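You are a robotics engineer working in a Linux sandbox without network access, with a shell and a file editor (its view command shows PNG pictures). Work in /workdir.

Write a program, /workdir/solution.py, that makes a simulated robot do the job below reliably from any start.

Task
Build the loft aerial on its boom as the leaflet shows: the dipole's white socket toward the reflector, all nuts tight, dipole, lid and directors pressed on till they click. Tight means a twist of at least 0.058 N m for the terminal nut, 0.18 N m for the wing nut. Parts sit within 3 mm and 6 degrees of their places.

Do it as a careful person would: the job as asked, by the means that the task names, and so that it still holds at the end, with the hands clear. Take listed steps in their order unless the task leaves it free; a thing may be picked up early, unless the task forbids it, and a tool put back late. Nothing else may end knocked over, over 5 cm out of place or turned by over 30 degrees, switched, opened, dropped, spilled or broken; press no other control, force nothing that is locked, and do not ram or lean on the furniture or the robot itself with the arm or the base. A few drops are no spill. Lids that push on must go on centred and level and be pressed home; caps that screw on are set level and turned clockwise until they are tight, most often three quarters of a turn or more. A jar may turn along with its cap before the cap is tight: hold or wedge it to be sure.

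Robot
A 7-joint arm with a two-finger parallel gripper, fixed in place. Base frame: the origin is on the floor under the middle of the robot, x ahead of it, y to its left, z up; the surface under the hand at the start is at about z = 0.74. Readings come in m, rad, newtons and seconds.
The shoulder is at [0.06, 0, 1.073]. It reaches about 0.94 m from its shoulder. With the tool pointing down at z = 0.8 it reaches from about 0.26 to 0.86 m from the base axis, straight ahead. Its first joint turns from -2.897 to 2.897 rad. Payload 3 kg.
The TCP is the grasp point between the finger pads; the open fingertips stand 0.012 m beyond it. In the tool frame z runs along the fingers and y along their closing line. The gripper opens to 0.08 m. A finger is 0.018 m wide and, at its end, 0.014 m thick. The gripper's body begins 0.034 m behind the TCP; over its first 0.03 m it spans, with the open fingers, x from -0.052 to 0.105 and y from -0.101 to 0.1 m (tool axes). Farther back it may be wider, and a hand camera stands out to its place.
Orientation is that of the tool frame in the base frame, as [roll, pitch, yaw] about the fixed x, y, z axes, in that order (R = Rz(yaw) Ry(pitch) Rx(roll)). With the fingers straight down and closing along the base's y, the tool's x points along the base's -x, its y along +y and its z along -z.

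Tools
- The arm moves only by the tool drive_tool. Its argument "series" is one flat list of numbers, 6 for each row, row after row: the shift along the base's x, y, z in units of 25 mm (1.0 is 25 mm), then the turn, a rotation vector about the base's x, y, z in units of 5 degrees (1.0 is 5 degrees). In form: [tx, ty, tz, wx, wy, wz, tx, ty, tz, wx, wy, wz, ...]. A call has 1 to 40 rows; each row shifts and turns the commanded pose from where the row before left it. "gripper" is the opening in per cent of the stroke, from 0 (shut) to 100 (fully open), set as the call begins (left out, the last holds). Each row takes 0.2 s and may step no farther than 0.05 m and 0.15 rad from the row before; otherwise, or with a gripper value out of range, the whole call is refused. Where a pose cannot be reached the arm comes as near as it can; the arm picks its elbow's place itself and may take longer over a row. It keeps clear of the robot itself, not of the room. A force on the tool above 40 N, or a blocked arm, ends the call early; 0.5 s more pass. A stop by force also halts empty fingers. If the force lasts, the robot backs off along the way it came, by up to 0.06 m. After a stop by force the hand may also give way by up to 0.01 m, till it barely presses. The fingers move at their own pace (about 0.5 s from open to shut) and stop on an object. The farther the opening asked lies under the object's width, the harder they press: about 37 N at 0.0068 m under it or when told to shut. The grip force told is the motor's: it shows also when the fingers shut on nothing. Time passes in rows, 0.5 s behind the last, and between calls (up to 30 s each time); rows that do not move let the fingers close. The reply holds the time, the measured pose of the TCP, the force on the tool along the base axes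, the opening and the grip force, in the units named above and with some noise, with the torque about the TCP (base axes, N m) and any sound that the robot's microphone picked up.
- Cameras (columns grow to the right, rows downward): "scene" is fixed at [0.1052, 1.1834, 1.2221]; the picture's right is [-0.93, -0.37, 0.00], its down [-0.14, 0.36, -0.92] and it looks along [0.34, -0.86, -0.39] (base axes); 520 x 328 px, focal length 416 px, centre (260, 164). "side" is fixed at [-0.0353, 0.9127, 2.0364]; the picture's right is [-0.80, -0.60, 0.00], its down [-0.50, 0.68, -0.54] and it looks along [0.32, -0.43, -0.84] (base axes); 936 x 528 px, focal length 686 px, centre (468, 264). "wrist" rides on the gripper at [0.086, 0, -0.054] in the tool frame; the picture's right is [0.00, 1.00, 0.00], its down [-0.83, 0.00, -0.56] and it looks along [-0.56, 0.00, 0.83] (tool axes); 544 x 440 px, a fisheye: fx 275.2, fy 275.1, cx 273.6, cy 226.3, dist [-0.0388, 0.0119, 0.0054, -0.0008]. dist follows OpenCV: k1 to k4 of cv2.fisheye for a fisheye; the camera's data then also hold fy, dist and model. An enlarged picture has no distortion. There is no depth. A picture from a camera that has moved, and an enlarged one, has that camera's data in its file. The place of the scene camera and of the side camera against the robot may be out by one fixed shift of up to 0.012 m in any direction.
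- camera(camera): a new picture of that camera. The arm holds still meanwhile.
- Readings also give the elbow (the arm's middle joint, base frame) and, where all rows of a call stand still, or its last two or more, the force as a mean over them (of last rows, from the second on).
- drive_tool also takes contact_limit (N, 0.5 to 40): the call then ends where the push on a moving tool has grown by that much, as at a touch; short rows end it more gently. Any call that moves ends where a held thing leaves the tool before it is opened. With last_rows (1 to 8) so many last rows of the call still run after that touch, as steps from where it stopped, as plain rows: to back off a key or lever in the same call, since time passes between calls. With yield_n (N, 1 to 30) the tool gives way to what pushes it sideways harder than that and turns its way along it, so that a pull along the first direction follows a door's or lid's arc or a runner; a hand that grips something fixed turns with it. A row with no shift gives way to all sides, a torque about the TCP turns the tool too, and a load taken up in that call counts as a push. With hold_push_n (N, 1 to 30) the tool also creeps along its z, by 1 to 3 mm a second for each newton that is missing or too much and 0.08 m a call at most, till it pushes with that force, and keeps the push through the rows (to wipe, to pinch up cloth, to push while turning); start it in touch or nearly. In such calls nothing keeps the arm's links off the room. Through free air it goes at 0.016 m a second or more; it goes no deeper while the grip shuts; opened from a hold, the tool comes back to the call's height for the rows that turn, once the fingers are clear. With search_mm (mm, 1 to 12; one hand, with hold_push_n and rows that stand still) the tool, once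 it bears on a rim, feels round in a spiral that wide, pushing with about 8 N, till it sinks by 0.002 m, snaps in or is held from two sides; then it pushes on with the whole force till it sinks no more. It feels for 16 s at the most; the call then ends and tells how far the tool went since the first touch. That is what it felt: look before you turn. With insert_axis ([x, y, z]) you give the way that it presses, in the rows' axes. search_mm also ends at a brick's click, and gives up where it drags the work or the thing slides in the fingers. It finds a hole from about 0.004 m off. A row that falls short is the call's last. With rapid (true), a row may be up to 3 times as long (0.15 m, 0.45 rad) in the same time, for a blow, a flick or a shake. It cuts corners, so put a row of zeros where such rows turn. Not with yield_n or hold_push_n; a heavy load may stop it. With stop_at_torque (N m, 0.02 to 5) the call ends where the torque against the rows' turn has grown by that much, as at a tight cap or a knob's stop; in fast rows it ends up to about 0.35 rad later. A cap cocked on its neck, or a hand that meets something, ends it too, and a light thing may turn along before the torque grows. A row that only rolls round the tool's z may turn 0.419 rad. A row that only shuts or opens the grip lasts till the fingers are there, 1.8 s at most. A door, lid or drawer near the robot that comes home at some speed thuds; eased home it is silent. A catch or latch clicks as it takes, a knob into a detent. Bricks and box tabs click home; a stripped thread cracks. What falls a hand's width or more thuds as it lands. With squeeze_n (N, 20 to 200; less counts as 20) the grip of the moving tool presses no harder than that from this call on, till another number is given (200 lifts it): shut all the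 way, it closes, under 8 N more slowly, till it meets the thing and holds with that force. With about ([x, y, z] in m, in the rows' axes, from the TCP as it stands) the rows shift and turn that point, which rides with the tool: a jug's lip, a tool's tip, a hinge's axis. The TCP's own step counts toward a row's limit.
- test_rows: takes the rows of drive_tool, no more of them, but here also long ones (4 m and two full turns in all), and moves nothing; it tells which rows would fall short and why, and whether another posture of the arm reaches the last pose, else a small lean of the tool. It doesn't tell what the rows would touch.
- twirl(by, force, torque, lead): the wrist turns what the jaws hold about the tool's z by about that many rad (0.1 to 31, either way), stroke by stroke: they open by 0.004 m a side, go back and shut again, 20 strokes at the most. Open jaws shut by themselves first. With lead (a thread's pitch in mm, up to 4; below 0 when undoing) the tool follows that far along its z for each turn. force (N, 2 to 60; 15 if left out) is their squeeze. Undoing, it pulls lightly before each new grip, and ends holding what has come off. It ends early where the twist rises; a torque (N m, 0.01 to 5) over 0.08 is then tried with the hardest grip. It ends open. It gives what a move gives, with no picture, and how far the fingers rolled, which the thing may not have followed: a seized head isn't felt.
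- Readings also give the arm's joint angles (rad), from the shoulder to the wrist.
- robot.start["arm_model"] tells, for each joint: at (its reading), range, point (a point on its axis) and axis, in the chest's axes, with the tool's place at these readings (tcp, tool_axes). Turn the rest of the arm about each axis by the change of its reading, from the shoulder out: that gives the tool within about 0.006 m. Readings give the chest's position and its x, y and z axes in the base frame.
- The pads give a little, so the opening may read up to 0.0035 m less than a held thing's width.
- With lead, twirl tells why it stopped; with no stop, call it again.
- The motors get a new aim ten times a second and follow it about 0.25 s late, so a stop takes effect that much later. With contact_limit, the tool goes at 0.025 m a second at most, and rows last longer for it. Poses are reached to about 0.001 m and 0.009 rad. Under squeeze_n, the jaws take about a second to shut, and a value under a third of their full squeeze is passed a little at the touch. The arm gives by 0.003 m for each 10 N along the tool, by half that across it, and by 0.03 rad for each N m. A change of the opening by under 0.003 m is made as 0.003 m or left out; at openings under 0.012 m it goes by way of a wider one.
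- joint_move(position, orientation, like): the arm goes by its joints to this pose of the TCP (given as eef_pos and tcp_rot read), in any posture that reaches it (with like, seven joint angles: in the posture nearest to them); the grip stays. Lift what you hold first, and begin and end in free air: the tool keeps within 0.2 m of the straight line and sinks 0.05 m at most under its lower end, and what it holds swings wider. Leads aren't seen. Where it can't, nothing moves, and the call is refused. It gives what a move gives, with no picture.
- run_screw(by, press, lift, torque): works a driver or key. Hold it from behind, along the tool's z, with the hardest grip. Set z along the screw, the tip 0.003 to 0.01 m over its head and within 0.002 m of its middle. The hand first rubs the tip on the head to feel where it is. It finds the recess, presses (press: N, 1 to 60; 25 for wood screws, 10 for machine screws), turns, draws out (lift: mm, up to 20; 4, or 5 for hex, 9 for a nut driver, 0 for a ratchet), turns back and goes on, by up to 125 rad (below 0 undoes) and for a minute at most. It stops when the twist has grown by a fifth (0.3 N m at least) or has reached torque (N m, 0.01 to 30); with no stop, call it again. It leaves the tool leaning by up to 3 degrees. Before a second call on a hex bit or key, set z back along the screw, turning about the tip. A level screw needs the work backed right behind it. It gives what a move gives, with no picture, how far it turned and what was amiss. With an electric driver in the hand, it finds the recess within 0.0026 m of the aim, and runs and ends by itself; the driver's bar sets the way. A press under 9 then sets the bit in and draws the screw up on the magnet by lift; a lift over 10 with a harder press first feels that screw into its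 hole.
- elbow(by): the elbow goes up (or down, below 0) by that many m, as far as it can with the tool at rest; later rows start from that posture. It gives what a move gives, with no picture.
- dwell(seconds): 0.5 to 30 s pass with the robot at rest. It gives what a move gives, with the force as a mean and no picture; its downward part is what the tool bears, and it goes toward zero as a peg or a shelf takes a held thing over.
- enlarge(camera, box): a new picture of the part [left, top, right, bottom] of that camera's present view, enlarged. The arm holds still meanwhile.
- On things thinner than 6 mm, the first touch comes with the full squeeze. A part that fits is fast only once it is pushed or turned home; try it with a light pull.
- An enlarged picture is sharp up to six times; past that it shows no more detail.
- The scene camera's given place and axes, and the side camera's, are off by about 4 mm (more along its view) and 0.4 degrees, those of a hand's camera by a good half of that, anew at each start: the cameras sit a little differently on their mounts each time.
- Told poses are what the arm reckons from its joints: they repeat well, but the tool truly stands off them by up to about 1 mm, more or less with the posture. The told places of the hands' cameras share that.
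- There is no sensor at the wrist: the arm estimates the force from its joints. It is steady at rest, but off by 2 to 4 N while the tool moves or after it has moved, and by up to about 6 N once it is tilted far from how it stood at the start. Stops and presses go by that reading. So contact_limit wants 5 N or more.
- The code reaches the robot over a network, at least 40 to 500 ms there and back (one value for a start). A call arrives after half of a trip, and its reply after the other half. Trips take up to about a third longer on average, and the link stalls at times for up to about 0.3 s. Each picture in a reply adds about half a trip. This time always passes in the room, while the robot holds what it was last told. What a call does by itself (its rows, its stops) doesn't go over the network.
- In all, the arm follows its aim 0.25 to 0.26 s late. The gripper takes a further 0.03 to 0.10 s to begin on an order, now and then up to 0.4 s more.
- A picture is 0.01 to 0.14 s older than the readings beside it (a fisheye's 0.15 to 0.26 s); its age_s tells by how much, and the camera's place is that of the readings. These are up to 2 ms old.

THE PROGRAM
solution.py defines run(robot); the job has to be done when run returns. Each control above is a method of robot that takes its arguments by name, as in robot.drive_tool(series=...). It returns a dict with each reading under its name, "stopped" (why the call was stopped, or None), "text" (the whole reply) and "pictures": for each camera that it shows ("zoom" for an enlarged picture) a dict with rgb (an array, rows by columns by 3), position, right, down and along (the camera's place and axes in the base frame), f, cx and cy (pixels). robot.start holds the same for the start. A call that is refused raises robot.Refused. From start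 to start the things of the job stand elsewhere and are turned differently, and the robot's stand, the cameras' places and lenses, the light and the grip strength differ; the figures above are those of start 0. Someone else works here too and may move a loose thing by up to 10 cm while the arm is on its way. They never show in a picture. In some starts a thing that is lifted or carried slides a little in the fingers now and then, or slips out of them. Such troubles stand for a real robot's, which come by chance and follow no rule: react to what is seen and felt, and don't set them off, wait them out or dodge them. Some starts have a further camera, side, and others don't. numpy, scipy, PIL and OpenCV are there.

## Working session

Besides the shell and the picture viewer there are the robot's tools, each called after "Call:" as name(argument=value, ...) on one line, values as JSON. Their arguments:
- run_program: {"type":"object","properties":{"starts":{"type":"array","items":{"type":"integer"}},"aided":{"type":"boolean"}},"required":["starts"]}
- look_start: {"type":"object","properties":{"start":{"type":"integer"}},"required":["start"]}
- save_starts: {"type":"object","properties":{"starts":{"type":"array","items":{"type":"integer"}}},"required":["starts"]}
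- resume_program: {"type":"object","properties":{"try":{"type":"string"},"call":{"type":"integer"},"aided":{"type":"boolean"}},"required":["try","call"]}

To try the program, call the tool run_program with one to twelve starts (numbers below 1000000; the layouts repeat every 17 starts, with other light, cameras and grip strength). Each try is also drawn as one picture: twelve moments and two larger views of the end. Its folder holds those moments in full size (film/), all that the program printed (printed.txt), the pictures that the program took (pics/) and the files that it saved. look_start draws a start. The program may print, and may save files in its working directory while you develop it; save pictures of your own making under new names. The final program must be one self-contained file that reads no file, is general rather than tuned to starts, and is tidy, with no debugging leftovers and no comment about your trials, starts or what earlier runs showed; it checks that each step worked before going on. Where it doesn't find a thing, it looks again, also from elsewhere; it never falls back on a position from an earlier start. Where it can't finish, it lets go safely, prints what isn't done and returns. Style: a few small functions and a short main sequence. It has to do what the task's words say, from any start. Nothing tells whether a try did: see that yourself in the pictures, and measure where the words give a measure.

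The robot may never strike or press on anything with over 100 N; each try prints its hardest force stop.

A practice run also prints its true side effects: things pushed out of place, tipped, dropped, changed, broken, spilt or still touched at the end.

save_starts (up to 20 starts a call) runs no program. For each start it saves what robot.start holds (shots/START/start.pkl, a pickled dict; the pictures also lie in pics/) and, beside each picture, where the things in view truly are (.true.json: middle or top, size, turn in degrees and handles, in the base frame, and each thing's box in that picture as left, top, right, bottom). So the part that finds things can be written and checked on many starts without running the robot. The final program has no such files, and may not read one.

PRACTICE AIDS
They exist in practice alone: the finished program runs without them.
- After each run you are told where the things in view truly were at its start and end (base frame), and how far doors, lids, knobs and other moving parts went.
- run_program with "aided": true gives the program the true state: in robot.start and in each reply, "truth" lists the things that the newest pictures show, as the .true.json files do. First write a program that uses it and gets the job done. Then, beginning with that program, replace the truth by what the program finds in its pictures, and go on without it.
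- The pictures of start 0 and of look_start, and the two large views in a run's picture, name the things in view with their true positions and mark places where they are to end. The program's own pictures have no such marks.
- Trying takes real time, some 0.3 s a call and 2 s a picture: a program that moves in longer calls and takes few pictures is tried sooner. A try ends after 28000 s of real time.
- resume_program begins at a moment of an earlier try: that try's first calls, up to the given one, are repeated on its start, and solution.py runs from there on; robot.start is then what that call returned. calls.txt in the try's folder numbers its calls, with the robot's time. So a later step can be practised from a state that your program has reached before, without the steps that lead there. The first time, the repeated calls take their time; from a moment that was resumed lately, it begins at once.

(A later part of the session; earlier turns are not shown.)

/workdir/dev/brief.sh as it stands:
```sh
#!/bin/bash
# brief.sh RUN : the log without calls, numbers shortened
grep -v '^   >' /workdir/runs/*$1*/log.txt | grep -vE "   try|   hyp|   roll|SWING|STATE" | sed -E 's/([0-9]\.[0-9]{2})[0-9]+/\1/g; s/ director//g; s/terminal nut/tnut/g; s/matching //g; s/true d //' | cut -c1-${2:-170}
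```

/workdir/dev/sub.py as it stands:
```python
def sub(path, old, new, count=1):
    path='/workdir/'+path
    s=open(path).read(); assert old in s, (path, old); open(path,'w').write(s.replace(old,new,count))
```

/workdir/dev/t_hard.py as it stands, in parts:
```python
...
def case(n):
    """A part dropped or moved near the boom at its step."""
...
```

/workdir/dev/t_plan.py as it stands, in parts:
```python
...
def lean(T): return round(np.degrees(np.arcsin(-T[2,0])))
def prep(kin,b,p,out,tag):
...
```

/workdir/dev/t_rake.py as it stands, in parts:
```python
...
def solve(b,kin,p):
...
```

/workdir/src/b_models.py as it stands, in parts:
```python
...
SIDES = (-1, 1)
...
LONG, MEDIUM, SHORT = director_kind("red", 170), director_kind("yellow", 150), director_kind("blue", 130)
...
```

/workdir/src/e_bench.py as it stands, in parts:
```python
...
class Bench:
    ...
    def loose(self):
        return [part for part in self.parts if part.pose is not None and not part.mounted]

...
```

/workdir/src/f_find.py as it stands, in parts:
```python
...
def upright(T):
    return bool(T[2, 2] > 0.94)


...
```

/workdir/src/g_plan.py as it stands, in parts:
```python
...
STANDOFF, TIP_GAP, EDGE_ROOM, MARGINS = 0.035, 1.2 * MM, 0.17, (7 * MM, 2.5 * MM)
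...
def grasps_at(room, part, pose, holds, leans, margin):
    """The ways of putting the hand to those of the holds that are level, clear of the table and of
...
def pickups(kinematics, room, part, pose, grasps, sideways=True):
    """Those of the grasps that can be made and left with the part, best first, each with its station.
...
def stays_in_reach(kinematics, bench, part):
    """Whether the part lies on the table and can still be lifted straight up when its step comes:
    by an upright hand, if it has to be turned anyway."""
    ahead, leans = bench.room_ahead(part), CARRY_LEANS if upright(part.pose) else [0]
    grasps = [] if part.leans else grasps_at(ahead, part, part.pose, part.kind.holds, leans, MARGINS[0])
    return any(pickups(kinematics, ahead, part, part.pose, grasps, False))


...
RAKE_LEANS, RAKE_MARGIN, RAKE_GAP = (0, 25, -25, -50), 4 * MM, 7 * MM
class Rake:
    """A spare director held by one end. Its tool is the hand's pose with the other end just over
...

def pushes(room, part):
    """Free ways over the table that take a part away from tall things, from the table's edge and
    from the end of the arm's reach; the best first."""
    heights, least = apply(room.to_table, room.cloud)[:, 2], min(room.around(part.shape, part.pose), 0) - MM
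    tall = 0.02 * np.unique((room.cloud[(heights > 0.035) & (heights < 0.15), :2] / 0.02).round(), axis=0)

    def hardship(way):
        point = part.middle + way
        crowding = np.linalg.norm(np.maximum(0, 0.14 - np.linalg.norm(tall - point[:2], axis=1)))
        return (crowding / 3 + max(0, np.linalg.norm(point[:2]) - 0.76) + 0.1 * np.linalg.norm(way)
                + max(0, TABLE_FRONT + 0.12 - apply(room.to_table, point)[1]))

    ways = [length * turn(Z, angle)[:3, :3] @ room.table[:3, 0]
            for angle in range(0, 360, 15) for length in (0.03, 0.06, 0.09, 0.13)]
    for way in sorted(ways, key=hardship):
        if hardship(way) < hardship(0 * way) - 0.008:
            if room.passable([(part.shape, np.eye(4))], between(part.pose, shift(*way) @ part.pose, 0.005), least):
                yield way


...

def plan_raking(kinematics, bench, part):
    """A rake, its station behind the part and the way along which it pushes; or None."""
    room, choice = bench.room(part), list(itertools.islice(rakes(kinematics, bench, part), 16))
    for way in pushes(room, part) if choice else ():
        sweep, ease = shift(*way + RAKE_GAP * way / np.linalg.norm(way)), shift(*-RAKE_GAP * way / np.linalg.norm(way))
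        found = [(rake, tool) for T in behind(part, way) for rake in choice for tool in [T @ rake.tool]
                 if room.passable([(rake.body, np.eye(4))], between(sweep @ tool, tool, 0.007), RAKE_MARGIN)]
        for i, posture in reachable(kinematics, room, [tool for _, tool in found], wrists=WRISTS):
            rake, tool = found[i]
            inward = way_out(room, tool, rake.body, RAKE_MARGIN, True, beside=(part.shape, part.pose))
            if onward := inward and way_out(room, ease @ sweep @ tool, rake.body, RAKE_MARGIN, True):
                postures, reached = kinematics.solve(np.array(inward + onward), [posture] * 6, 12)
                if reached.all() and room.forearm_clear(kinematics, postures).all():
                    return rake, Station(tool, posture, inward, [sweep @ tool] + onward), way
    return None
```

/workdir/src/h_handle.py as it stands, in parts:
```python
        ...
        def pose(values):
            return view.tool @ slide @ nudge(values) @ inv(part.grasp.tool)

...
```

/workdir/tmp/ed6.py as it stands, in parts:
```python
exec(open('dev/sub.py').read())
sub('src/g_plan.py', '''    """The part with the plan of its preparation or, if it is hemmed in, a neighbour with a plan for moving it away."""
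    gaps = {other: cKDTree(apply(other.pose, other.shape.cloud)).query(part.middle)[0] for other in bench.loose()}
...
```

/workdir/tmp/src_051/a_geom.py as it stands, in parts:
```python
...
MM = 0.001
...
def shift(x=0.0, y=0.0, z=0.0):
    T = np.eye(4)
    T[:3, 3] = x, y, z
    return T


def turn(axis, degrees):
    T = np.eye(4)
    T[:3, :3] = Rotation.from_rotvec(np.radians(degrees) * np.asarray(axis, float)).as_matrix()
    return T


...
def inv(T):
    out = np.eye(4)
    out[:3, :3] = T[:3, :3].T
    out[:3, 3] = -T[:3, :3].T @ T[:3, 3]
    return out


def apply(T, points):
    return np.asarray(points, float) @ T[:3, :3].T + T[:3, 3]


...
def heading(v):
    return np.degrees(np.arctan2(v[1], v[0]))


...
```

Call:
run_program(starts=[273,274,277,287,308], aided=true)

```text
start 273: the program ran to its end; ended at 1534 s after 636 calls; force stops 0; side effects: none; picture: runs/053_start273/film.png
truly, at the start (base frame, m): matching board middle [0.354, 0.51, 0.747], turned -43.0 degrees; reflector screen middle [0.107, 0.833, 0.785], turned 136.0 degrees; long director middle [0.54, 0.386, 0.75], turned 156.0 degrees; long director middle [0.695, 0.307, 0.754], turned 51.0 degrees; medium director middle [0.559, 0.245, 0.75], turned -46.0 degrees; medium director middle [0.702, 0.45, 0.75], turned -142.0 degrees; short director middle [0.468, 0.114, 0.754], turned 60.0 degrees; short director middle [0.63, 0.173, 0.75], turned 62.0 degrees; short director middle [0.296, 0.388, 0.75], turned -90.0 degrees; folded dipole middle [0.166, 0.715, 0.758], turned 126.0 degrees; terminal nut middle [0.378, 0.212, 0.747], turned -96.0 degrees; terminal nut middle [0.289, 0.267, 0.747], turned 10.0 degrees; junction lid middle [0.29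, 0.61, 0.755], turned -176.0 degrees; wing nut middle [0.101, 0.451, 0.747], turned 52.0 degrees
truly, at the end (base frame, m): matching board middle [0.237, 0.57, 0.843], turned 135.0 degrees; reflector screen middle [0.171, 0.635, 0.825], turned -45.0 degrees; long director middle [0.577, 0.406, 0.75], turned 117.0 degrees; long director middle [0.695, 0.308, 0.754], turned 51.0 degrees; medium director middle [0.559, 0.245, 0.75], turned -46.0 degrees; medium director middle [0.702, 0.45, 0.75], turned -142.0 degrees; short director middle [0.468, 0.114, 0.754], turned 60.0 degrees; short director middle [0.63, 0.173, 0.75], turned 62.0 degrees; short director middle [-0.059, 0.704, 0.754], turned -171.0 degrees; folded dipole middle [0.232, 0.574, 0.826], turned -45.0 degrees; terminal nut middle [0.223, 0.556, 0.847], turned -153.0 degrees; terminal nut middle [0.25, 0.583, 0.847], turned 175.0 degrees; junction lid middle [0.302, 0.679, 0.755], turned -163.0 degrees; wing nut middle [0.18, 0.626, 0.832], turned 77.0 degrees; aerial leaflet middle [0.524, 0.722, 0.873], turned -45.0 degrees
Starting again: the hand cannot get at the lid.
Starting again: the hand cannot get at the lid.
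Starting again: the hand cannot get at the lid.
Starting again: the hand cannot get at the lid.
Starting again: the hand cannot get at the lid.
Stopped: the lid could not be mounted. Not mounted: lid, red director, red director, yellow director, yellow director, blue director, blue director, blue director.

start 274: the program ran to its end; ended at 1460 s after 618 calls; force stops 0; side effects: none; picture: runs/053_start274/film.png
truly, at the start (base frame, m): matching board middle [0.417, 0.592, 0.747], turned -107.0 degrees; reflector screen middle [-0.066, 0.815, 0.785], turned 142.0 degrees; long director middle [0.293, 0.369, 0.75], turned -114.0 degrees; long director middle [0.632, 0.354, 0.75], turned 51.0 degrees; medium director middle [0.477, 0.302, 0.75], turned -40.0 degrees; medium director middle [0.633, 0.241, 0.754], turned 48.0 degrees; short director middle [0.534, 0.179, 0.75], turned -124.0 degrees; short director middle [0.645, 0.288, 0.754], turned 45.0 degrees; short director middle [0.781, 0.497, 0.75], turned 86.0 degrees; folded dipole middle [0.149, 0.757, 0.758], turned 138.0 degrees; terminal nut middle [0.404, 0.477, 0.747], turned -133.0 degrees; terminal nut middle [0.455, 0.45, 0.747], turned 93.0 degrees; junction lid middle [0.284, 0.696, 0.755], turned 132.0 degrees; wing nut middle [0.153, 0.41, 0.747], turned 161.0 degrees; aerial leaflet middle [0.54, 0.72, 0.873], turned -34.0 degrees
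truly, at the end (base frame, m): matching board middle [0.238, 0.57, 0.843], turned -45.0 degrees; reflector screen middle [0.171, 0.635, 0.825], turned -45.0 degrees; long director middle [0.293, 0.37, 0.75], turned -114.0 degrees; long director middle [0.632, 0.354, 0.75], turned 51.0 degrees; medium director middle [0.576, 0.209, 0.75], turned -120.0 degrees; medium director middle [0.633, 0.241, 0.754], turned 48.0 degrees; short director middle [0.534, 0.179, 0.75], turned -124.0 degrees; short director middle [0.645, 0.288, 0.754], turned 45.0 degrees; short director middle [0.791, 0.249, 0.75], turned 131.0 degrees; folded dipole middle [0.232, 0.574, 0.826], turned -45.0 degrees; terminal nut middle [0.25, 0.583, 0.847], turned 159.0 degrees; terminal nut middle [0.223, 0.556, 0.847], turned -103.0 degrees; junction lid middle [0.284, 0.696, 0.755], turned 132.0 degrees; wing nut middle [0.18, 0.626, 0.832], turned 85.0 degrees; aerial leaflet middle [0.54, 0.72, 0.873], turned -34.0 degrees
Starting again: the reflector is not where it was.
Starting again: the hand cannot get at the lid.
Starting again: the hand cannot get at the lid.
Starting again: the hand cannot get at the lid.
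Starting again: the hand cannot get at the lid.
Starting again: the hand cannot get at the lid.
Stopped: the lid could not be mounted. Not mounted: lid, red director, red director, yellow director, yellow director, blue director, blue director, blue director.

start 277: the program ran to its end; ended at 1005 s after 525 calls; force stops 1, the hardest at 40 N; side effects: none; picture: runs/053_start277/film.png
truly, at the start (base frame, m): matching board middle [0.33, 0.56, 0.747], turned -15.0 degrees; reflector screen middle [-0.025, 0.671, 0.785], turned 47.0 degrees; long director middle [0.571, 0.116, 0.75], turned 55.0 degrees; long director middle [0.746, 0.324, 0.75], turned 178.0 degrees; medium director middle [0.485, 0.066, 0.754], turned 51.0 degrees; medium director middle [0.621, 0.247, 0.754], turned 29.0 degrees; short director middle [0.468, 0.24, 0.75], turned -44.0 degrees; short director middle [0.622, 0.413, 0.75], turned -26.0 degrees; short director middle [0.367, 0.304, 0.75], turned -74.0 degrees; folded dipole middle [0.173, 0.778, 0.758], turned -61.0 degrees; terminal nut middle [0.258, 0.338, 0.747], turned 103.0 degrees; terminal nut middle [0.372, 0.464, 0.747], turned -131.0 degrees; junction lid middle [0.315, 0.424, 0.755], turned -125.0 degrees; wing nut middle [0.108, 0.539, 0.747], turned 69.0 degrees
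truly, at the end (base frame, m): matching board middle [0.237, 0.57, 0.843], turned 135.0 degrees; reflector screen middle [0.171, 0.635, 0.825], turned -45.0 degrees; long director middle [0.244, 0.424, 0.75], turned 160.0 degrees; long director middle [0.746, 0.324, 0.75], turned 178.0 degrees; medium director middle [0.485, 0.066, 0.754], turned 51.0 degrees; medium director middle [0.621, 0.247, 0.754], turned 29.0 degrees; short director middle [0.468, 0.24, 0.75], turned -44.0 degrees; short director middle [0.622, 0.413, 0.75], turned -26.0 degrees; short director middle [0.367, 0.304, 0.75], turned -74.0 degrees; folded dipole middle [0.232, 0.574, 0.826], turned -45.0 degrees; terminal nut middle [0.258, 0.338, 0.747], turned 103.0 degrees; terminal nut middle [0.35, 0.209, 0.747], turned -151.0 degrees; junction lid middle [0.706, 0.137, 0.755], turned 135.0 degrees; wing nut middle [0.18, 0.626, 0.832], turned -99.0 degrees; aerial leaflet middle [0.505, 0.674, 0.873], turned -45.0 degrees
Starting again: the reflector is not where it was.
Starting again: the wing nut is not where it was.
Starting again: the red director is not where it was.
enough

start 287: the program ran to its end; ended at 3559 s after 1329 calls; force stops 0; side effects: none; picture: runs/053_start287/film.png
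truly, at the start (base frame, m): matching board middle [0.66, 0.248, 0.747], turned -177.0 degrees; reflector screen middle [0.496, 0.706, 0.785], turned -79.0 degrees; long director middle [0.541, -0.131, 0.754], turned -5.0 degrees; long director middle [0.879, -0.109, 0.75], turned -159.0 degrees; medium director middle [0.408, -0.118, 0.75], turned 11.0 degrees; medium director middle [0.749, -0.192, 0.75], turned -147.0 degrees; short director middle [0.481, -0.087, 0.75], turned 175.0 degrees; short director middle [0.734, -0.024, 0.754], turned -1.0 degrees; short director middle [0.645, 0.06, 0.75], turned 127.0 degrees; folded dipole middle [0.667, 0.49, 0.758], turned 147.0 degrees; terminal nut middle [0.492, 0.035, 0.747], turned 96.0 degrees; terminal nut middle [0.598, -0.109, 0.747], turned 160.0 degrees; junction lid middle [0.527, 0.178, 0.755], turned 22.0 degrees; wing nut middle [0.437, 0.398, 0.747], turned -22.0 degrees
truly, at the end (base frame, m): matching board middle [0.66, 0.248, 0.747], turned -177.0 degrees; reflector screen middle [0.57, 0.478, 0.825], turned -90.0 degrees; long director middle [0.541, -0.131, 0.754], turned -5.0 degrees; long director middle [0.88, -0.11, 0.75], turned -159.0 degrees; medium director middle [0.714, 0.109, 0.754], turned -41.0 degrees; medium director middle [0.749, -0.192, 0.75], turned -146.0 degrees; short director middle [0.483, -0.087, 0.75], turned 175.0 degrees; short director middle [0.734, -0.024, 0.754], turned -1.0 degrees; short director middle [0.613, -0.21, 0.75], turned 147.0 degrees; folded dipole middle [0.657, 0.504, 0.758], turned 150.0 degrees; terminal nut middle [0.492, 0.035, 0.747], turned 96.0 degrees; terminal nut middle [0.598, -0.109, 0.747], turned 160.0 degrees; junction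 lid middle [0.498, 0.154, 0.755], turned 58.0 degrees; wing nut middle [0.57, 0.465, 0.832], turned 33.0 degrees
Starting again: the hand cannot get at the dipole.
Starting again: the yellow director is not where it was.
Stopped: the dipole could not be mounted. Not mounted: dipole, matching board, terminal nut, terminal nut, lid, red director, red director, yellow director, yellow director, blue director, blue director, blue director.

start 308: the program ran to its end; ended at 1806 s after 688 calls; force stops 0; side effects: none; picture: runs/053_start308/film.png
truly, at the start (base frame, m): matching board middle [0.417, 0.592, 0.747], turned -107.0 degrees; reflector screen middle [-0.066, 0.815, 0.785], turned 142.0 degrees; long director middle [0.293, 0.369, 0.75], turned -114.0 degrees; long director middle [0.632, 0.354, 0.75], turned 51.0 degrees; medium director middle [0.477, 0.302, 0.75], turned -40.0 degrees; medium director middle [0.633, 0.241, 0.754], turned 48.0 degrees; short director middle [0.534, 0.179, 0.75], turned -124.0 degrees; short director middle [0.645, 0.288, 0.754], turned 45.0 degrees; short director middle [0.781, 0.497, 0.75], turned 86.0 degrees; folded dipole middle [0.149, 0.757, 0.758], turned 138.0 degrees; terminal nut middle [0.404, 0.477, 0.747], turned -133.0 degrees; terminal nut middle [0.455, 0.45, 0.747], turned 93.0 degrees; junction lid middle [0.284, 0.696, 0.755], turned 132.0 degrees; wing nut middle [0.153, 0.41, 0.747], turned 161.0 degrees
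truly, at the end (base frame, m): matching board middle [0.237, 0.569, 0.843], turned 135.0 degrees; reflector screen middle [0.171, 0.635, 0.825], turned -45.0 degrees; long director middle [0.293, 0.369, 0.75], turned -114.0 degrees; long director middle [0.629, 0.352, 0.75], turned 44.0 degrees; medium director middle [0.661, 0.152, 0.75], turned -120.0 degrees; medium director middle [0.633, 0.241, 0.754], turned 48.0 degrees; short director middle [0.534, 0.179, 0.75], turned -124.0 degrees; short director middle [0.645, 0.288, 0.754], turned 45.0 degrees; short director middle [0.817, 0.249, 0.75], turned 136.0 degrees; folded dipole middle [0.232, 0.574, 0.826], turned -45.0 degrees; terminal nut middle [0.25, 0.583, 0.847], turned -82.0 degrees; terminal nut middle [0.223, 0.556, 0.847], turned -130.0 degrees; junction lid middle [0.284, 0.696, 0.755], turned 132.0 degrees; wing nut middle [0.18, 0.626, 0.832], turned 93.0 degrees; aerial leaflet middle [0.54, 0.72, 0.873], turned -34.0 degrees
Starting again: the terminal nut is not where it was.
Starting again: a move fell short (stopped in row 5: the held thing left the tool).
Starting again: the hand cannot get at the lid.
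Starting again: the hand cannot get at the lid.
Starting again: the hand cannot get at the lid.
Starting again: the hand cannot get at the lid.
Starting again: the hand cannot get at the lid.
Stopped: the lid could not be mounted. Not mounted: lid, red director, red director, yellow director, yellow director, blue director, blue director, blue director.
```

```bash
cd /workdir; for s in 273 274 277 308; do echo "=== $s"; bash dev/brief.sh 053_start$s 230 | grep -E -A7 "RAKE" | grep -vE "survey|STEP" | head -34; done; cat tmp/two.txt
```

```text
=== 273
RAKE lid [0.08, 0.06, 0.01] [-0.01, 0.05, 0.0] red True [0.25, -0.0, -0.96] [1.07, 0.70, -0.09, 1.85, -0.37, 0.51, -1.64]
standoff 60 0.94 [-1.18, 1.46, 0.0] 2.13 [[-1.2, 1.5, 0.8] tilt 0 yaw 51.0 vs 51.3]
gripped 6.7 8.0 [0.74, 0.76, -0.21]
down [-0.29, 0.43, 0.29]
down [-0.05, -0.03, 0.68]
locate 61 lid as lid True q 0.84 sight 0.80 edges 0.99 moved 28.34 up 1.0 [[-0.3, 0.1, 0.4] tilt 0 yaw -163.0 vs 16.7]
RAKE lid [0.05, 0.09, 0.01] [-0.00, 0.02, 0.0] red True [0.25, 0.0, -0.96] [1.12, 0.76, -0.08, 1.72, -0.34, 0.59, -1.61]
standoff 62 0.98 [0.08, 0.33, 0.0] 0.45 [[-1.1, 0.8, 0.8] tilt 0 yaw 51.0 vs 50.8]
gripped 6.7 8.0 [0.05, -0.48, 0.28]
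down [0.72, -0.82, -0.70]
down [-0.14, -0.28, 0.18]
locate 63 lid as lid True q 0.66 sight 0.99 edges 0.95 moved 5.83 up 1.0 [[-0.1, 0.3, 0.4] tilt 0 yaw -163.0 vs 16.7]
TROUBLE the hand cannot get at the lid
found lid 0.95 0.87 1.0 [[-0.5, 0.6, 0.4] tilt 0 yaw -163.0 vs 16.7]
=== 274
RAKE blue [0.51, 0.33, 0.00] [0.06, -0.06, 0.0] red False [0.32, -0.0, -0.94] [0.72, 0.96, -0.01, 1.47, -0.27, 0.39, -2.53]
standoff 29 0.95 [-1.86, 1.13, 0.0] 0.06 [[-1.3, 0.4, 0.3] tilt 90 yaw -114.0 vs -113.7]
gripped 6.7 8.0 [-0.26, -0.10, -0.46]
down [-0.04, -0.56, -0.15]
down [0.33, 0.79, -0.16]
locate 30 blue as blue True q 0.66 sight 0.99 edges 0.86 moved 36.04 up 0.0 [[0.2, 0.1, 0.3] tilt 90 yaw 109.0 vs 110.4]
PREP blue hold 13 twist 0.0 margin 0.00 lean 16.0 16.0 to [0.69, 0.16] tilt [90.0, 90.0]
standoff 31 0.95 [0.56, -0.06, 0.0] 0.13 [[0.7, 0.1, 0.3] tilt 90 yaw 109.0 vs 110.5]
=== 277
RAKE board [0.15, 0.05, 0.00] [0.02, 0.02, 0.0] red False [0.32, -0.0, -0.94] [1.24, 0.47, -0.2, 2.61, -0.48, -0.30, -2.79]
standoff 50 0.95 [-1.46, 0.42, 0.0] 0.73 [[-0.5, 0.3, 0.3] tilt 90 yaw 55.0 vs 55.3]
gripped 6.7 8.0 [0.02, 0.04, 0.30]
down [0.53, -0.27, -0.18]
   by joints [2.86, 0.30, -1.92, 2.46, -2.41, -0.57, -0.83] [1.12, 0.41, -0.02, 2.09, -0.12, 0.47, 0.51]
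locate 51 board as board True q 0.91 sight 0.98 edges 0.99 moved 12.07 up 1.0 [[0.6, 0.5, 0.2] tilt 0 yaw -23.0 vs 156.9]
RAKE board [0.16, 0.07, 0.00] [0.02, 0.02, 0.0] red False [0.32, 0.0, -0.94] [1.16, 0.48, -0.17, 2.58, -0.54, -0.28, -2.79]
standoff 52 0.0 [0.00, -0.34, 0.0] 1.71 [[-175.5, -208.0, 0.3] tilt 90 yaw 178.0 vs 57.0]
TROUBLE the red is not where it was
down [-0.37, -0.15, 0.30]
=== 308
RAKE blue [0.51, 0.33, 0.00] [0.06, -0.06, 0.0] red False [0.32, -0.0, -0.94] [0.72, 0.96, -0.01, 1.47, -0.27, 0.40, -2.53]
standoff 29 0.94 [1.17, -0.48, 0.0] 0.13 [[1.2, -0.6, 0.3] tilt 90 yaw 51.0 vs 50.4]
gripped 6.8 8.0 [-0.45, -0.25, -0.00]
down [0.10, -0.46, -0.19]
down [-0.85, -0.35, -1.50]
locate 30 blue as blue True q 0.70 sight 0.99 edges 0.87 moved 35.05 up 0.0 [[-0.3, -0.2, 0.3] tilt 90 yaw 110.0 vs 110.1]
PREP blue hold 13 twist 0.0 margin 0.00 lean 16.0 16.0 to [0.71, 0.18] tilt [90.0, 90.0]
standoff 31 0.93 [0.58, -0.14, 0.0] 0.12 [[0.2, -0.4, 0.3] tilt 90 yaw 110.0 vs 110.2]
11 matching board 3 0 progress (False, 0.0) rake ('ok', ['[0.08 0.05] r l-19 w1.7']) 6
11 matching board 3 60 progress (False, 0.0) rake ('ok', ['[0.08 0.05] r l-19 w1.7']) 5
11 matching board 3 120 progress (False, 0.0) rake ('FAIL', ['[0.05 0.03] r l-19 w1.7', '[-0.01  0.03] yU l-15 w-0.4']) 19
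11 matching board 1 0 progress (False, 0.0) rake ('FAIL', ['[0.04 0.04] r l-19 w1.8', '[0.03 0.01] yU l15 w0.3']) 15
11 matching board 1 60 progress (False, 0.0) rake ('ok', ['[0.08 0.05] r l-19 w1.6']) 19
11 matching board 1 120 progress (False, 0.0) rake ('FAIL', ['[0.05 0.03] r l-19 w1.7', '[-0.01  0.03] yU l-15 w-0.4']) 32
13 terminal nut 1 0 progress (False, 0.0) rake ('FAIL', ['[ 0.06 -0.02] b l6 w-0.1']) 9
13 terminal nut 1 60 progress (False, 0.0) rake ('FAIL', ['[ 0.06 -0.02] b l6 w-0.1']) 10
13 terminal nut 1 120 progress (False, 0.0) rake ('FAIL', ['[ 0.06 -0.02] b l6 w-0.1']) 7
```

```bash
cd /workdir && bash dev/brief.sh 053_start287 200 | grep -E "RAKE|TROUBLE|PREP|LEFT|down|locate.*dipole" | head -60
```

```text
LEFT dipole -0.02 0.09
RAKE lid [0.28, -0.04, 0.01] [0.01, -0.05, 0.0] yellow False [0.69, 0.0, -0.71] [0.96, 0.63, -0.11, 2.06, -0.90, 0.90, -0.58]
down [0.14, 0.12, 0.59]
down [-0.37, 0.14, 0.19]
PREP blue hold 5 twist 0.0 margin 0.00 lean -30.0 -30.0 to [0.67, 0.04] tilt [90.0, 90.0]
down [-0.07, -0.10, 1.00]
PREP reflector hold 1 twist 0.0 margin 0.00 lean 16.0 16.0 to [-0.15, -0.04] tilt [0.0, 0.0]
down [-0.02, -0.62, -0.19]
PREP wing nut hold 1 twist 0.0 margin 0.00 lean 0.0 -54.5 to [0.31, 0.12] tilt [90.0, 0.0]
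down [0.14, -0.16, -0.66]
locate 36 dipole as dipole False q 0.90 sight 0.39 edges 0.81 moved 2.64 up 1.0 [[1.1, 2.7, 0.4] tilt 0 yaw 147.0 vs 147.3]
TROUBLE the hand cannot get at the dipole
locate 40 dipole as dipole False q 0.93 sight 0.32 edges 0.84 moved 14.82 up 1.0 [[-12.3, 10.5, 0.4] tilt 0 yaw 147.0 vs -32.1]
RAKE dipole [-0.03, 0.08, 0.01] [0.03, -0.0, 0.0] yellow False [0.69, -0.0, -0.71] [1.12, 1.38, -0.18, 0.71, -0.68, 1.05, -1.33]
down [-0.48, -0.20, 0.49]
down [-0.95, -0.16, 0.19]
locate 42 dipole as dipole True q 0.82 sight 0.59 edges 0.78 moved 24.06 up 1.0 [[-0.5, 0.5, 0.4] tilt 0 yaw 147.0 vs 146.9]
RAKE dipole [-0.02, 0.09, 0.01] [0.02, -0.00, 0.0] yellow False [0.69, -0.0, -0.71] [1.10, 1.44, -0.23, 0.62, -0.63, 0.98, -1.45]
down [-0.05, 1.12, 0.99]
down [-0.40, -0.17, 0.29]
locate 44 dipole as dipole True q 0.88 sight 0.62 edges 0.85 moved 29.23 up 1.0 [[-0.6, 0.4, 0.4] tilt 0 yaw 152.0 vs 151.5]
RAKE dipole [-0.02, 0.09, 0.01] [0.02, -0.00, 0.0] yellow False [0.69, 0.0, -0.71] [1.10, 1.47, -0.24, 0.58, -0.60, 1.00, -1.46]
down [0.48, -1.02, -0.00]
down [-0.31, -0.55, -0.20]
locate 46 dipole as dipole True q 0.86 sight 0.54 edges 0.87 moved 28.91 up 1.0 [[-0.8, 1.8, 0.4] tilt 0 yaw 154.0 vs 152.9]
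RAKE dipole [-0.02, 0.09, 0.01] [0.02, -0.00, 0.0] yellow False [0.69, -0.0, -0.71] [1.10, 1.44, -0.23, 0.62, -0.63, 0.99, -1.44]
TROUBLE the yellow is not where it was
locate 54 dipole as dipole True q 0.84 sight 0.55 edges 0.89 moved 1.49 up 1.0 [[0.0, 0.6, 0.4] tilt 0 yaw 154.0 vs 154.8]
PREP yellow hold 5 twist 0.0 margin 0.00 lean 16.0 16.0 to [0.35, 0.14] tilt [180.0, 180.0]
down [0.01, -0.78, 0.00]
locate 58 dipole as dipole True q 0.90 sight 0.50 edges 0.87 moved 0.88 up 1.0 [[0.8, 1.1, 0.4] tilt 0 yaw 154.0 vs 151.6]
RAKE dipole [-0.02, 0.09, 0.01] [0.02, -0.02, 0.0] blue False [0.10, 0.0, -0.99] [0.50, 1.02, -0.02, 1.28, -0.11, 0.84, -1.43]
down [0.00, -0.50, -0.51]
down [0.44, 0.32, -0.29]
locate 60 dipole as dipole True q 0.65 sight 0.52 edges 0.61 moved 30.59 up -0.92 [[2.2, 1.4, 2.5] tilt 0 yaw 151.0 vs -33.3]
RAKE dipole [-0.02, 0.09, 0.02] [0.02, -0.02, 0.0] yellow False [0.10, -0.0, -0.99] [0.48, 0.99, -0.02, 1.32, -0.11, 0.82, -1.46]
down [-0.01, -0.03, -0.30]
down [-0.34, -0.10, 0.30]
locate 66 dipole as dipole False q 0.96 sight 0.49 edges 0.91 moved 29.62 up 1.0 [[0.5, 0.6, 0.4] tilt 0 yaw 149.0 vs 148.9]
RAKE dipole [-0.02, 0.08, 0.02] [0.02, -0.02, 0.0] blue False [0.10, 0.0, -0.99] [0.51, 1.04, -0.02, 1.23, -0.11, 0.86, -1.43]
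down [0.48, -0.32, 0.38]
down [0.05, -0.86, 0.10]
locate 72 dipole as dipole False q 0.89 sight 0.36 edges 0.82 moved 31.28 up 1.0 [[0.9, 2.0, 0.4] tilt 0 yaw 149.0 vs 149.1]
RAKE dipole [-0.02, 0.09, 0.02] [0.02, -0.02, 0.0] blue False [-0.10, -0.0, -0.99] [0.72, 1.08, -0.32, 1.22, 0.23, 0.88, 1.54]
down [-0.27, 0.53, 0.08]
down [0.39, 0.42, 0.00]
locate 78 dipole as dipole True q 0.84 sight 0.55 edges 0.78 moved 29.89 up 1.0 [[-0.2, 1.1, 0.4] tilt 0 yaw 149.0 vs 148.6]
RAKE dipole [-0.02, 0.08, 0.01] [-0.09, 0.0, 0.0] blue False [-0.10, -0.0, -0.99] [0.51, 1.04, -0.04, 1.26, -0.05, 0.76, 0.87]
down [-0.07, -0.44, 0.08]
down [0.15, -0.92, 0.80]
locate 80 dipole as dipole True q 0.82 sight 0.57 edges 0.79 moved 74.66 up 1.0 [[-0.1, -0.6, 0.4] tilt 0 yaw 157.0 vs 157.0]
RAKE dipole [-0.04, 0.09, 0.01] [-0.09, 0.0, 0.0] yellow False [-0.10, 0.0, -0.99] [0.49, 1.07, -0.04, 1.20, -0.05, 0.79, 0.86]
down [-0.29, -0.25, 0.29]
down [0.33, 0.64, 0.50]
locate 82 dipole as lid False q -0.20 sight 0.99 edges 0.0 moved 40.15 up 1.0 [[173.9, 402.6, 0.4] tilt 0 yaw 58.0 vs 162.5]
locate 87 dipole as dipole False q 0.85 sight 0.46 edges 0.78 moved 14.47 up 1.0 [[-13.6, 7.2, 0.4] tilt 0 yaw 157.0 vs -23.1]
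RAKE dipole [-0.04, 0.07, 0.01] [-0.02, -0.01, 0.0] red False [0.10, 0.0, -0.99] [0.68, 0.56, 0.01, 2.13, 0.08, 0.53, 0.44]
down [-0.99, -0.55, -0.19]
down [0.80, -0.52, 0.50]
locate 89 dipole as dipole True q 0.93 sight 0.61 edges 0.85 moved 17.06 up 1.0 [[1.6, -0.6, 0.4] tilt 0 yaw 157.0 vs 157.6]
```

```bash
cd /workdir; pgrep -af t_rake; grep -c " ok " tmp/rake_all.txt; grep -v " ok " tmp/rake_all.txt | cut -c1-170; grep -h "END calls" runs/053*/log.txt; ls -la --time-style=full-iso runs/053*/film.png | awk '{print $7,$9}'
```

```text
56
1 FAIL terminal [-0.011  0.05 ] up1.0 [-0.04  0.04] y l19 w0.3; [-0.05  0.03] y l-19 w-0.4 42
7 FAIL lid [0.084 0.074] up1.0  18
9 FAIL blue dir [0.238 0.03 ] up1.0 [0.06 0.02] b l-19 w2.4 13
22 FAIL matching [0.036 0.08 ] up-1.0  18
25 FAIL wing nut [ 0.067 -0.014] up1.0  15
30 FAIL dipole [0.014 0.076] up1.0 [ 0.03 -0.01] y l-19 w-0.3; [0.03 0.01] y l19 w-0.0 4
36 FAIL wing nut [-0.017  0.062] up0.0  147
38 FAIL terminal [0.09  0.015] up0.0  24
45 FAIL lid [0.089 0.046] up1.0 [-0.03  0.05] rU l-15 w-0.4 35
50 FAIL yellow d [0.143 0.092] up0.0 [-0.01  0.03] b l-19 w0.4; [-0.01  0.03] b l-6 w-0.2 19
67 LOOP matching [0.054 0.079] up-0.6 [0.09 0.  ] b l-19 w0.2; [ 0.06 -0.02] y l6 w-0.1; [0.02 0.02] r l-19 w-2.3; [0.03 0.02] y l-19 w-2.0 20
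68 FAIL terminal [0.081 0.073] up1.0  17
77 FAIL yellow d [0.127 0.036] up0.0  14
81 FAIL terminal [0.115 0.068] up0.0  12
90 FAIL matching [0.164 0.036] up-0.6 [0.13 0.03] r l-19 w-2.0; [-0.02  0.02] r l-19 w-0.4 19
92 FAIL lid [ 0.125 -0.011] up0.0 [ 0.11 -0.07] y l-19 w2.5; [-0.02 -0.03] y l-19 w1.1 7
118 FAIL blue dir [0.25 0.02] up1.0  2
132 FAIL wing nut [-0.012  0.062] up1.0  24
143 FAIL matching [0.07  0.088] up1.0 [0.04 0.04] y l-19 w-0.2 10
145 FAIL lid [0.108 0.053] up0.0 [0.06 0.02] r l19 w-2.1; [0.03 0.02] r l19 w-2.1 4
149 FAIL wing nut [0.059 0.052] up0.0  10
165 FAIL terminal [0.026 0.068] up0.0 [0.   0.09] r l-6 w0.7 4
166 FAIL red dire [0.162 0.016] up1.0 [0.09 0.02] y l-6 w0.0 5
167 FAIL wing nut [-0.038  0.048] up0.0 [-0.08  0.04] r l-19 w-0.4; [-0.03  0.01] r l6 w0.1 35
171 FAIL wing nut [0.018 0.078] up0.0  26
173 FAIL wing nut [0.069 0.012] up0.0  10
177 FAIL terminal [0.073 0.048] up1.0  14
203 FAIL yellow d [0.097 0.039] up0.0 [0.13 0.  ] b l-19 w0.2; [0.02 0.02] b l-19 w-2.4 11
211 FAIL terminal [0.106 0.033] up-1.0  17
221 FAIL terminal [0.05  0.055] up1.0 [ 0.13 -0.03] bU l-10 w0.2 9
END calls 636
END calls 618
END calls 524
END calls 1329
END calls 688
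00:00:00.000000000 runs/053_start273/film.png
00:00:00.000000000 runs/053_start274/film.png
00:00:00.000000000 runs/053_start277/film.png
00:00:00.000000000 runs/053_start287/film.png
00:00:00.000000000 runs/053_start308/film.png
```

```bash
cd /workdir && cat > dev/t_rake2.py <<'EOF'
__k=__name__; __name__='x'; exec(open('/workdir/dev/t_rake.py').read()); __name__=__k
FAILS=[int(l.split()[0]) for l in open('/workdir/tmp/rake_all.txt') if ' ok ' not in l]
def rakes(kinematics, bench, part):
    spare = [other for other in bench.loose() if other.kind in (LONG, MEDIUM, SHORT) and other is not part]
    for other in spare:
        room, ends = bench.room(other), [hold for hold in other.kind.holds if abs(hold.point[1]) > 0.05]
        grasps = [grasp for grasp in grasps_at(room, other, other.pose, ends, RAKE_LEANS, MARGINS[0])
                  if grasp.tool[1, 2] * np.sign(grasp.hold.point[1]) < 0.1 and not other.leans]
        yield from (Rake(room, other, *found) for found in pickups(kinematics, room, other, other.pose, grasps, False))
def behind(part, way):
    for angle, side in itertools.product((90, 70, 110), SIDES):
        frame = turn(Z, heading(way) - side * angle)
        along, across, _ = apply(inv(frame) @ part.pose, part.shape.cloud).T
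        for tip in (along.mean() + 0.025, min(along.mean() + 0.012, along.min() + 0.035)):
            yield frame @ shift(tip, side * ((side * across)[along < tip + 0.005].min() - 4.5 * MM - RAKE_GAP))
    frame = turn(Z, heading(way))
    along, across, _ = apply(inv(frame) @ part.pose, part.shape.cloud).T
    if (ahead := np.abs(across - across.mean()) < 6 * MM).any():
        yield frame @ shift(along[ahead].min() - 2 * MM - RAKE_GAP, across.mean())
for n in FAILS[int(sys.argv[1])::2]:
    b,kin,p=case(n); t=time.time(); at=apply(inv(b.table),p.middle)[:2].round(3)
    kinds=''.join(r.part.kind.name[0]+'U'*upright(r.part.pose)+str(lean(r.tool))+' ' for r in itertools.islice(rakes(kin,b,p),16))
    r,out=solve(b,kin,p)
    print(n,r,p.kind.name[:8],at,'up%.1f'%p.pose[2,2],'; '.join(out),round(time.time()-t),'|',kinds if r!='ok' else '',flush=True)
EOF
for i in 0 1; do OMP_NUM_THREADS=1 timeout 560 python dev/t_rake2.py $i > tmp/r2_$i.txt 2>&1 & done; wait; cat tmp/r2_0.txt tmp/r2_1.txt | cut -c1-220
```

```text
1 ok terminal [-0.011  0.05 ] up1.0 [0.02 0.09] rU l-15 w0.8 7 | 
9 FAIL blue dir [0.238 0.03 ] up1.0 [0.06 0.02] b l-19 w2.4 12 | b-19 b19 b-44 b6 b-6 
25 ok wing nut [ 0.067 -0.014] up1.0 [0.   0.13] r l-19 w-0.5 3 | 
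36 FAIL wing nut [-0.017  0.062] up0.0 [0.   0.06] yU l-15 w0.8; [0.03 0.01] yU l-15 w0.6 33 | r-6 r6 r6 r-6 r-19 r19 r19 r-19 r-6 r6 r-19 r19 r-44 yU-15 yU15 yU15 
45 ok lid [0.089 0.046] up1.0 [ 0.06 -0.  ] yU l-10 w0.0; [0.06 0.06] r l-19 w-2.0 15 | 
67 ok matching [0.054 0.079] up-0.6 [0.13 0.  ] rU l-10 w0.1; [0.06 0.02] rU l15 w-0.1; [-0.01  0.03] r l19 w2.4 5 | 
77 FAIL yellow d [0.127 0.036] up0.0  11 | bU-15 bU15 bU-10 bU10 b-19 b19 b-44 b6 b-6 
90 FAIL matching [0.164 0.036] up-0.6 [0.04 0.04] yU l-35 w-2.5 7 | r-6 r6 r-6 r6 r-19 r19 r6 r-6 r19 r-19 r6 r-6 yU-15 yU15 yU-10 yU-35 
118 FAIL blue dir [0.25 0.02] up1.0  3 | 
143 FAIL matching [0.07  0.088] up1.0 [0.04 0.04] y l-19 w-0.2 13 | y-6 y6 y6 y-6 y-6 y6 y19 y-19 b6 b-6 b-19 b6 b-6 b6 b-6 b-19 
149 FAIL wing nut [0.059 0.052] up0.0  13 | y-6 y6 y-19 y-6 y6 y-6 y6 y-19 y19 bU-15 bU15 bU15 bU-15 bU-10 bU10 b-6 
166 FAIL red dire [0.162 0.016] up1.0 [0.09 0.02] y l-6 w0.0 6 | y-6 y6 y-19 y-6 y6 y-6 y6 y-19 y19 bU-15 bU15 bU15 bU-15 bU-10 bU10 b-6 
171 FAIL wing nut [0.018 0.078] up0.0 [0.09 0.  ] rU l15 w-0.1; [0.08 0.05] rU l-10 w-0.3 6 | rU-15 rU15 rU15 rU-15 rU10 rU-10 y6 y-6 y6 y-6 y19 y-19 y-6 y6 b-6 b6 
177 FAIL terminal [0.073 0.048] up1.0  18 | y-6 y6 y6 y-6 y-6 y6 y19 y-19 b6 b-6 b-19 b6 b-6 b6 b-6 b-19 
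211 FAIL terminal [0.106 0.033] up-1.0  19 | y-6 y6 y6 y-6 y-6 y6 y19 y-19 b6 b-6 b-19 b6 b-6 b6 b-6 b-19 
7 FAIL lid [0.084 0.074] up1.0  14 | y-6 y6 y6 y-6 y-6 y6 y19 y-19 b6 b-6 b-19 b6 b-6 b6 b-6 b-19 
22 FAIL matching [0.036 0.08 ] up-1.0  15 | r-6 r6 r-6 r6 r-19 r19 r6 r-6 r19 r-19 r6 r-6 yU-15 yU15 yU-10 yU-35 
30 FAIL dipole [0.014 0.076] up1.0 [ 0.03 -0.01] y l-19 w-0.3; [0.03 0.01] y l19 w-0.0 5 | y-6 y6 y-19 y-6 y6 y-6 y6 y-19 y19 bU-15 bU15 bU15 bU-15 bU-10 bU10 b-6 
38 ok terminal [0.09  0.015] up0.0 [0.09 0.02] r l-19 w-1.6; [0.09 0.02] rU l15 w-0.2 13 | 
50 FAIL yellow d [0.143 0.092] up0.0 [-0.01  0.03] b l-19 w0.4; [-0.01  0.03] b l-6 w-0.2 20 | y6 y-6 y19 y-19 y-44 b19 b-19 b-44 b19 b-19 
68 FAIL terminal [0.081 0.073] up1.0  17 | r-6 r6 r19 r-19 yU15 yU-15 yU-15 yU15 bU-15 bU15 bU-15 bU15 bU-10 bU-10 bU10 bU10 
81 FAIL terminal [0.115 0.068] up0.0  16 | y-6 y6 y-19 y-6 y6 y-6 y6 y-19 y19 bU-15 bU15 bU15 bU-15 bU-10 bU10 b-6 
92 FAIL lid [ 0.125 -0.011] up0.0 [ 0.11 -0.07] y l-19 w2.5; [-0.02 -0.03] y l-19 w1.1 7 | y-6 y6 y6 y-6 y-6 y6 y19 y-19 b6 b-6 b-19 b6 b-6 b6 b-6 b-19 
132 FAIL wing nut [-0.012  0.062] up1.0  23 | y-6 y6 y-19 y-6 y6 y-6 y6 y-19 y19 bU-15 bU15 bU15 bU-15 bU-10 bU10 b-6 
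145 FAIL lid [0.108 0.053] up0.0 [0.06 0.02] r l19 w-2.1; [0.03 0.02] r l19 w-2.1 5 | r6 r-6 r6 r-6 r-6 r6 r-19 r19 yU15 yU-15 yU10 yU-10 yU-10 yU-15 yU15 bU-15 
165 FAIL terminal [0.026 0.068] up0.0 [0.   0.09] r l-6 w0.7 6 | r6 r-6 r6 r-6 r-19 r19 r-6 r6 r19 r-19 y6 y-6 y19 y-19 b6 b-6 
167 ok wing nut [-0.038  0.048] up0.0 [0.08 0.04] r l19 w0.3; [ 0.03 -0.  ] y l6 w-0.0; [0.   0.03] y l-19 w-0.4 19 | 
173 ok wing nut [0.069 0.012] up0.0 [-0.   -0.09] y l-6 w-0.2 5 | 
203 FAIL yellow d [0.097 0.039] up0.0 [0.13 0.  ] b l-19 w0.2; [0.02 0.02] b l-19 w-2.4 14 | y6 y-6 y19 y-19 y-44 b19 b-19 b-44 b19 b-19 
221 FAIL terminal [0.05  0.055] up1.0  18 | r-6 r6 r19 r-19 yU15 yU-15 yU-15 yU15 bU-15 bU15 bU-15 bU15 bU-10 bU-10 bU10 bU10 
```

```bash
cd /workdir && python - <<'EOF'
exec(open('dev/sub.py').read())
s=open('src/g_plan.py').read()
a=s.index('def rakes('); b=s.index('def pushes(')
s=s[:a]+'''def rakes(kinematics, bench, part):
    """The different ways of holding a spare director, with the fingers upright or pointing toward its free end."""
    spare = [other for other in bench.loose() if other.kind in (LONG, MEDIUM, SHORT) and other is not part]
    found = {}
    for margin, other in itertools.product(MARGINS, spare):
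        room, ends = bench.room(other), [hold for hold in other.kind.holds if abs(hold.point[1]) > 0.05]
        grasps = [grasp for grasp in grasps_at(room, other, other.pose, ends, RAKE_LEANS, margin)
                  if grasp.tool[1, 2] * np.sign(grasp.hold.point[1]) < 0.1 and not other.leans]
        for grasp, source in pickups(kinematics, room, other, other.pose, grasps, False):
            rake = Rake(room, other, grasp, source)
            found.setdefault((other.kind, round(rake.tool[2, 0], 2)), rake)
    return list(found.values())


'''+s[b:]
a=s.index('def behind('); b=s.index('def plan_raking(')
s=s[:a]+'''def behind(part, way):
    """Places for a rake's tip, with x along its rod, from which it would push a part along a way:
    broadside, with the tip beyond the part's middle or its nearer end; or else end on."""
    for angle, side in itertools.product((90, 70, 110), SIDES):
        frame = turn(Z, heading(way) - side * angle)
        along, across, _ = apply(inv(frame) @ part.pose, part.shape.cloud).T
        for tip in (along.mean() + 0.025, min(along.mean() + 0.012, along.min() + 0.035)):
            yield frame @ shift(tip, side * ((side * across)[along < tip + 0.005].min() - 4.5 * MM - RAKE_GAP))
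    frame = turn(Z, heading(way))
    along, across, _ = apply(inv(frame) @ part.pose, part.shape.cloud).T
    if (ahead := np.abs(across - across.mean()) < 6 * MM).any():
        yield frame @ shift(along[ahead].min() - 2 * MM - RAKE_GAP, across.mean())


'''+s[b:]
s=s.replace("bench.room(part), list(itertools.islice(rakes(kinematics, bench, part), 16))","bench.room(part), rakes(kinematics, bench, part)")
open('src/g_plan.py','w').write(s)
EOF
cat > dev/t_rake3.py <<'EOF'
__k=__name__; __name__='x'; exec(open('/workdir/dev/t_rake.py').read()); __name__=__k
FAILS=[int(l.split()[0]) for l in open('/workdir/tmp/rake_all.txt') if ' ok ' not in l]
for n in FAILS[int(sys.argv[1])::2]:
    b,kin,p=case(n); at=apply(inv(b.table),p.middle)[:2].round(3)
    for o in b.loose():
        if o is not p and o.kind is LONG and not stays_in_reach(kin,b,o): prep(kin,b,o,[],'')
    t=time.time(); kinds=''.join(r.part.kind.name[0]+'U'*upright(r.part.pose)+str(lean(r.tool))+' ' for r in rakes(kin,b,p)); t1=time.time()-t
    r,out=solve(b,kin,p)
    print(n,r,p.kind.name[:8],at,'up%.1f'%p.pose[2,2],'; '.join(out),round(t1),round(time.time()-t),'|',kinds if r!='ok' else '',flush=True)
EOF
for i in 0 1; do OMP_NUM_THREADS=1 timeout 570 python dev/t_rake3.py $i > tmp/r2_$i.txt 2>&1 & done; wait; cat tmp/r2_0.txt tmp/r2_1.txt | cut -c1-200
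```

```text
1 ok terminal [-0.011  0.05 ] up1.0 [0.02 0.09] rU l-15 w0.8 1 9 | 
9 FAIL blue dir [0.238 0.03 ] up1.0 [0.06 0.02] b l-19 w2.4 0 8 | b-19 b19 b-44 b6 b-6 
25 ok wing nut [ 0.067 -0.014] up1.0 [0.   0.13] r l19 w1.8 2 5 | 
36 FAIL wing nut [-0.017  0.062] up0.0 [0.   0.06] yU l-15 w0.8; [0.03 0.01] yU l-15 w0.6 1 35 | r-6 r6 r-19 r19 r-44 yU-15 yU15 bU-15 bU15 b6 b-6 b19 b-19 yU-10 yU10 bU-10 bU10 
45 ok lid [0.089 0.046] up1.0 [ 0.06 -0.  ] yU l-10 w0.0; [0.06 0.06] r l-44 w1.9 2 18 | 
67 ok matching [0.054 0.079] up-0.6 [0.13 0.  ] rU l-10 w0.1; [0.06 0.02] b l6 w-0.0; [-0.01  0.03] r l19 w2.4 1 9 | 
77 FAIL yellow d [0.127 0.036] up0.0  1 12 | bU-15 bU15 bU-10 bU10 b-19 b19 b-44 b6 b-6 
90 FAIL matching [0.164 0.036] up-0.6 [0.04 0.04] yU l-35 w-2.5 2 8 | r-6 r6 r-19 r19 yU-15 yU15 yU-10 yU-35 yU10 b6 b-6 b-19 b19 b-44 
118 FAIL blue dir [0.25 0.02] up1.0  0 3 | 
143 FAIL matching [0.07  0.088] up1.0 [0.04 0.04] y l-19 w-0.2; [ 0.03 -0.02] r l-19 w-0.2 1 17 | y-6 y6 y19 y-19 b6 b-6 b-19 b19 r-6 r6 r19 r-19 
149 FAIL wing nut [0.059 0.052] up0.0  1 17 | rU-15 rU15 r6 r-6 r-19 r-44 r19 y-6 y6 y-19 y19 bU15 bU-15 b-6 b6 b-19 b19 
166 FAIL red dire [0.162 0.016] up1.0 [0.09 0.02] y l-6 w0.0 1 7 | y-6 y6 y-19 y19 bU-15 bU15 bU-10 bU10 b-6 b6 b-19 b19 
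171 FAIL wing nut [0.018 0.078] up0.0 [0.09 0.  ] bU l15 w-0.2; [0.08 0.05] bU l15 w-0.1 1 10 | rU-15 rU15 rU10 rU-10 y6 y-6 y19 y-19 b-6 b6 b-19 b19 bU-15 bU15 bU10 bU-10 b-44 
177 FAIL terminal [0.073 0.048] up1.0  1 15 | y-6 y6 y19 y-19 b6 b-6 b-19 b19 r-6 r6 r19 r-19 
211 LOOP terminal [0.106 0.033] up-1.0 [0.05 0.03] r l-19 w-1.0; [ 0.03 -0.01] b l6 w-0.0; [0.09 0.02] r l19 w-2.1; [0.01 0.03] r l19 w-2.1 1 18 | y-6 y6 y19 y-19 b6 b-6 b-19 b19 r-6 r6 r19 r-19 
7 FAIL lid [0.084 0.074] up1.0 [0.03 0.05] r l19 w-0.5; [ 0.03 -0.01] r l-19 w-0.3 1 16 | y-6 y6 y19 y-19 b6 b-6 b-19 b19 r-6 r6 r19 r-19 
22 FAIL matching [0.036 0.08 ] up-1.0  2 14 | r-6 r6 r-19 r19 yU-15 yU15 yU-10 yU-35 yU10 b6 b-6 b-19 b19 b-44 
30 FAIL dipole [0.014 0.076] up1.0 [0.03 0.  ] r l-44 w-1.0; [0.04 0.04] r l19 w0.1 1 11 | rU-15 rU15 r6 r-6 r-19 r-44 r19 y-6 y6 y-19 y19 bU15 bU-15 b-6 b6 b-19 b19 
38 ok terminal [0.09  0.015] up0.0 [0.09 0.02] r l-19 w-1.6; [0.13 0.03] bU l-10 w0.1 2 15 | 
50 FAIL yellow d [0.143 0.092] up0.0 [-0.01  0.03] b l-19 w0.4; [-0.01  0.03] b l-6 w-0.2 1 23 | y6 y-6 y19 y-19 y-44 b19 b-19 b-44 
68 FAIL terminal [0.081 0.073] up1.0  1 14 | r6 r-6 r19 r-19 yU15 yU-15 bU-15 bU15 bU-10 bU10 yU10 
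81 FAIL terminal [0.115 0.068] up0.0  2 24 | rU15 rU-15 rU-10 rU10 r6 r-6 r-19 r19 r-44 y-6 y6 y-19 y19 bU-15 bU15 b-6 b6 b-19 b19 bU-10 bU10 
92 FAIL lid [ 0.125 -0.011] up0.0 [ 0.11 -0.07] y l-19 w2.5; [ 0.02 -0.03] r l19 w2.3 1 9 | y-6 y6 y19 y-19 b6 b-6 b-19 b19 r-6 r6 r19 r-19 
132 FAIL wing nut [-0.012  0.062] up1.0  1 29 | rU-15 rU15 r6 r-6 r-19 r-44 r19 y-6 y6 y-19 y19 bU15 bU-15 b-6 b6 b-19 b19 
145 FAIL lid [0.108 0.053] up0.0 [0.06 0.02] r l19 w-2.1; [0.03 0.02] r l19 w-2.1 1 8 | r6 r-6 r-19 r19 yU15 yU-15 yU10 yU-10 bU-15 bU15 bU-10 bU10 b-19 b19 b6 b-6 
165 ok terminal [0.026 0.068] up0.0 [0.13 0.03] bU l-10 w0.1 1 5 | 
167 FAIL wing nut [-0.038  0.048] up0.0 [0.08 0.04] r l19 w0.3; [ 0.09 -0.  ] b l6 w-0.0 1 21 | r6 r-6 r19 r-19 y-6 y6 y19 y-19 y-44 b6 b-6 b19 b-19 b-44 
173 ok wing nut [0.069 0.012] up0.0 [-0.   -0.09] b l-19 w0.1 1 5 | 
203 FAIL yellow d [0.097 0.039] up0.0 [0.13 0.  ] b l-19 w0.2; [0.02 0.02] b l-19 w-2.4 1 14 | y6 y-6 y19 y-19 y-44 b19 b-19 b-44 
221 FAIL terminal [0.05  0.055] up1.0  1 14 | r6 r-6 r19 r-19 yU15 yU-15 bU-15 bU15 bU-10 bU10 yU10 
```

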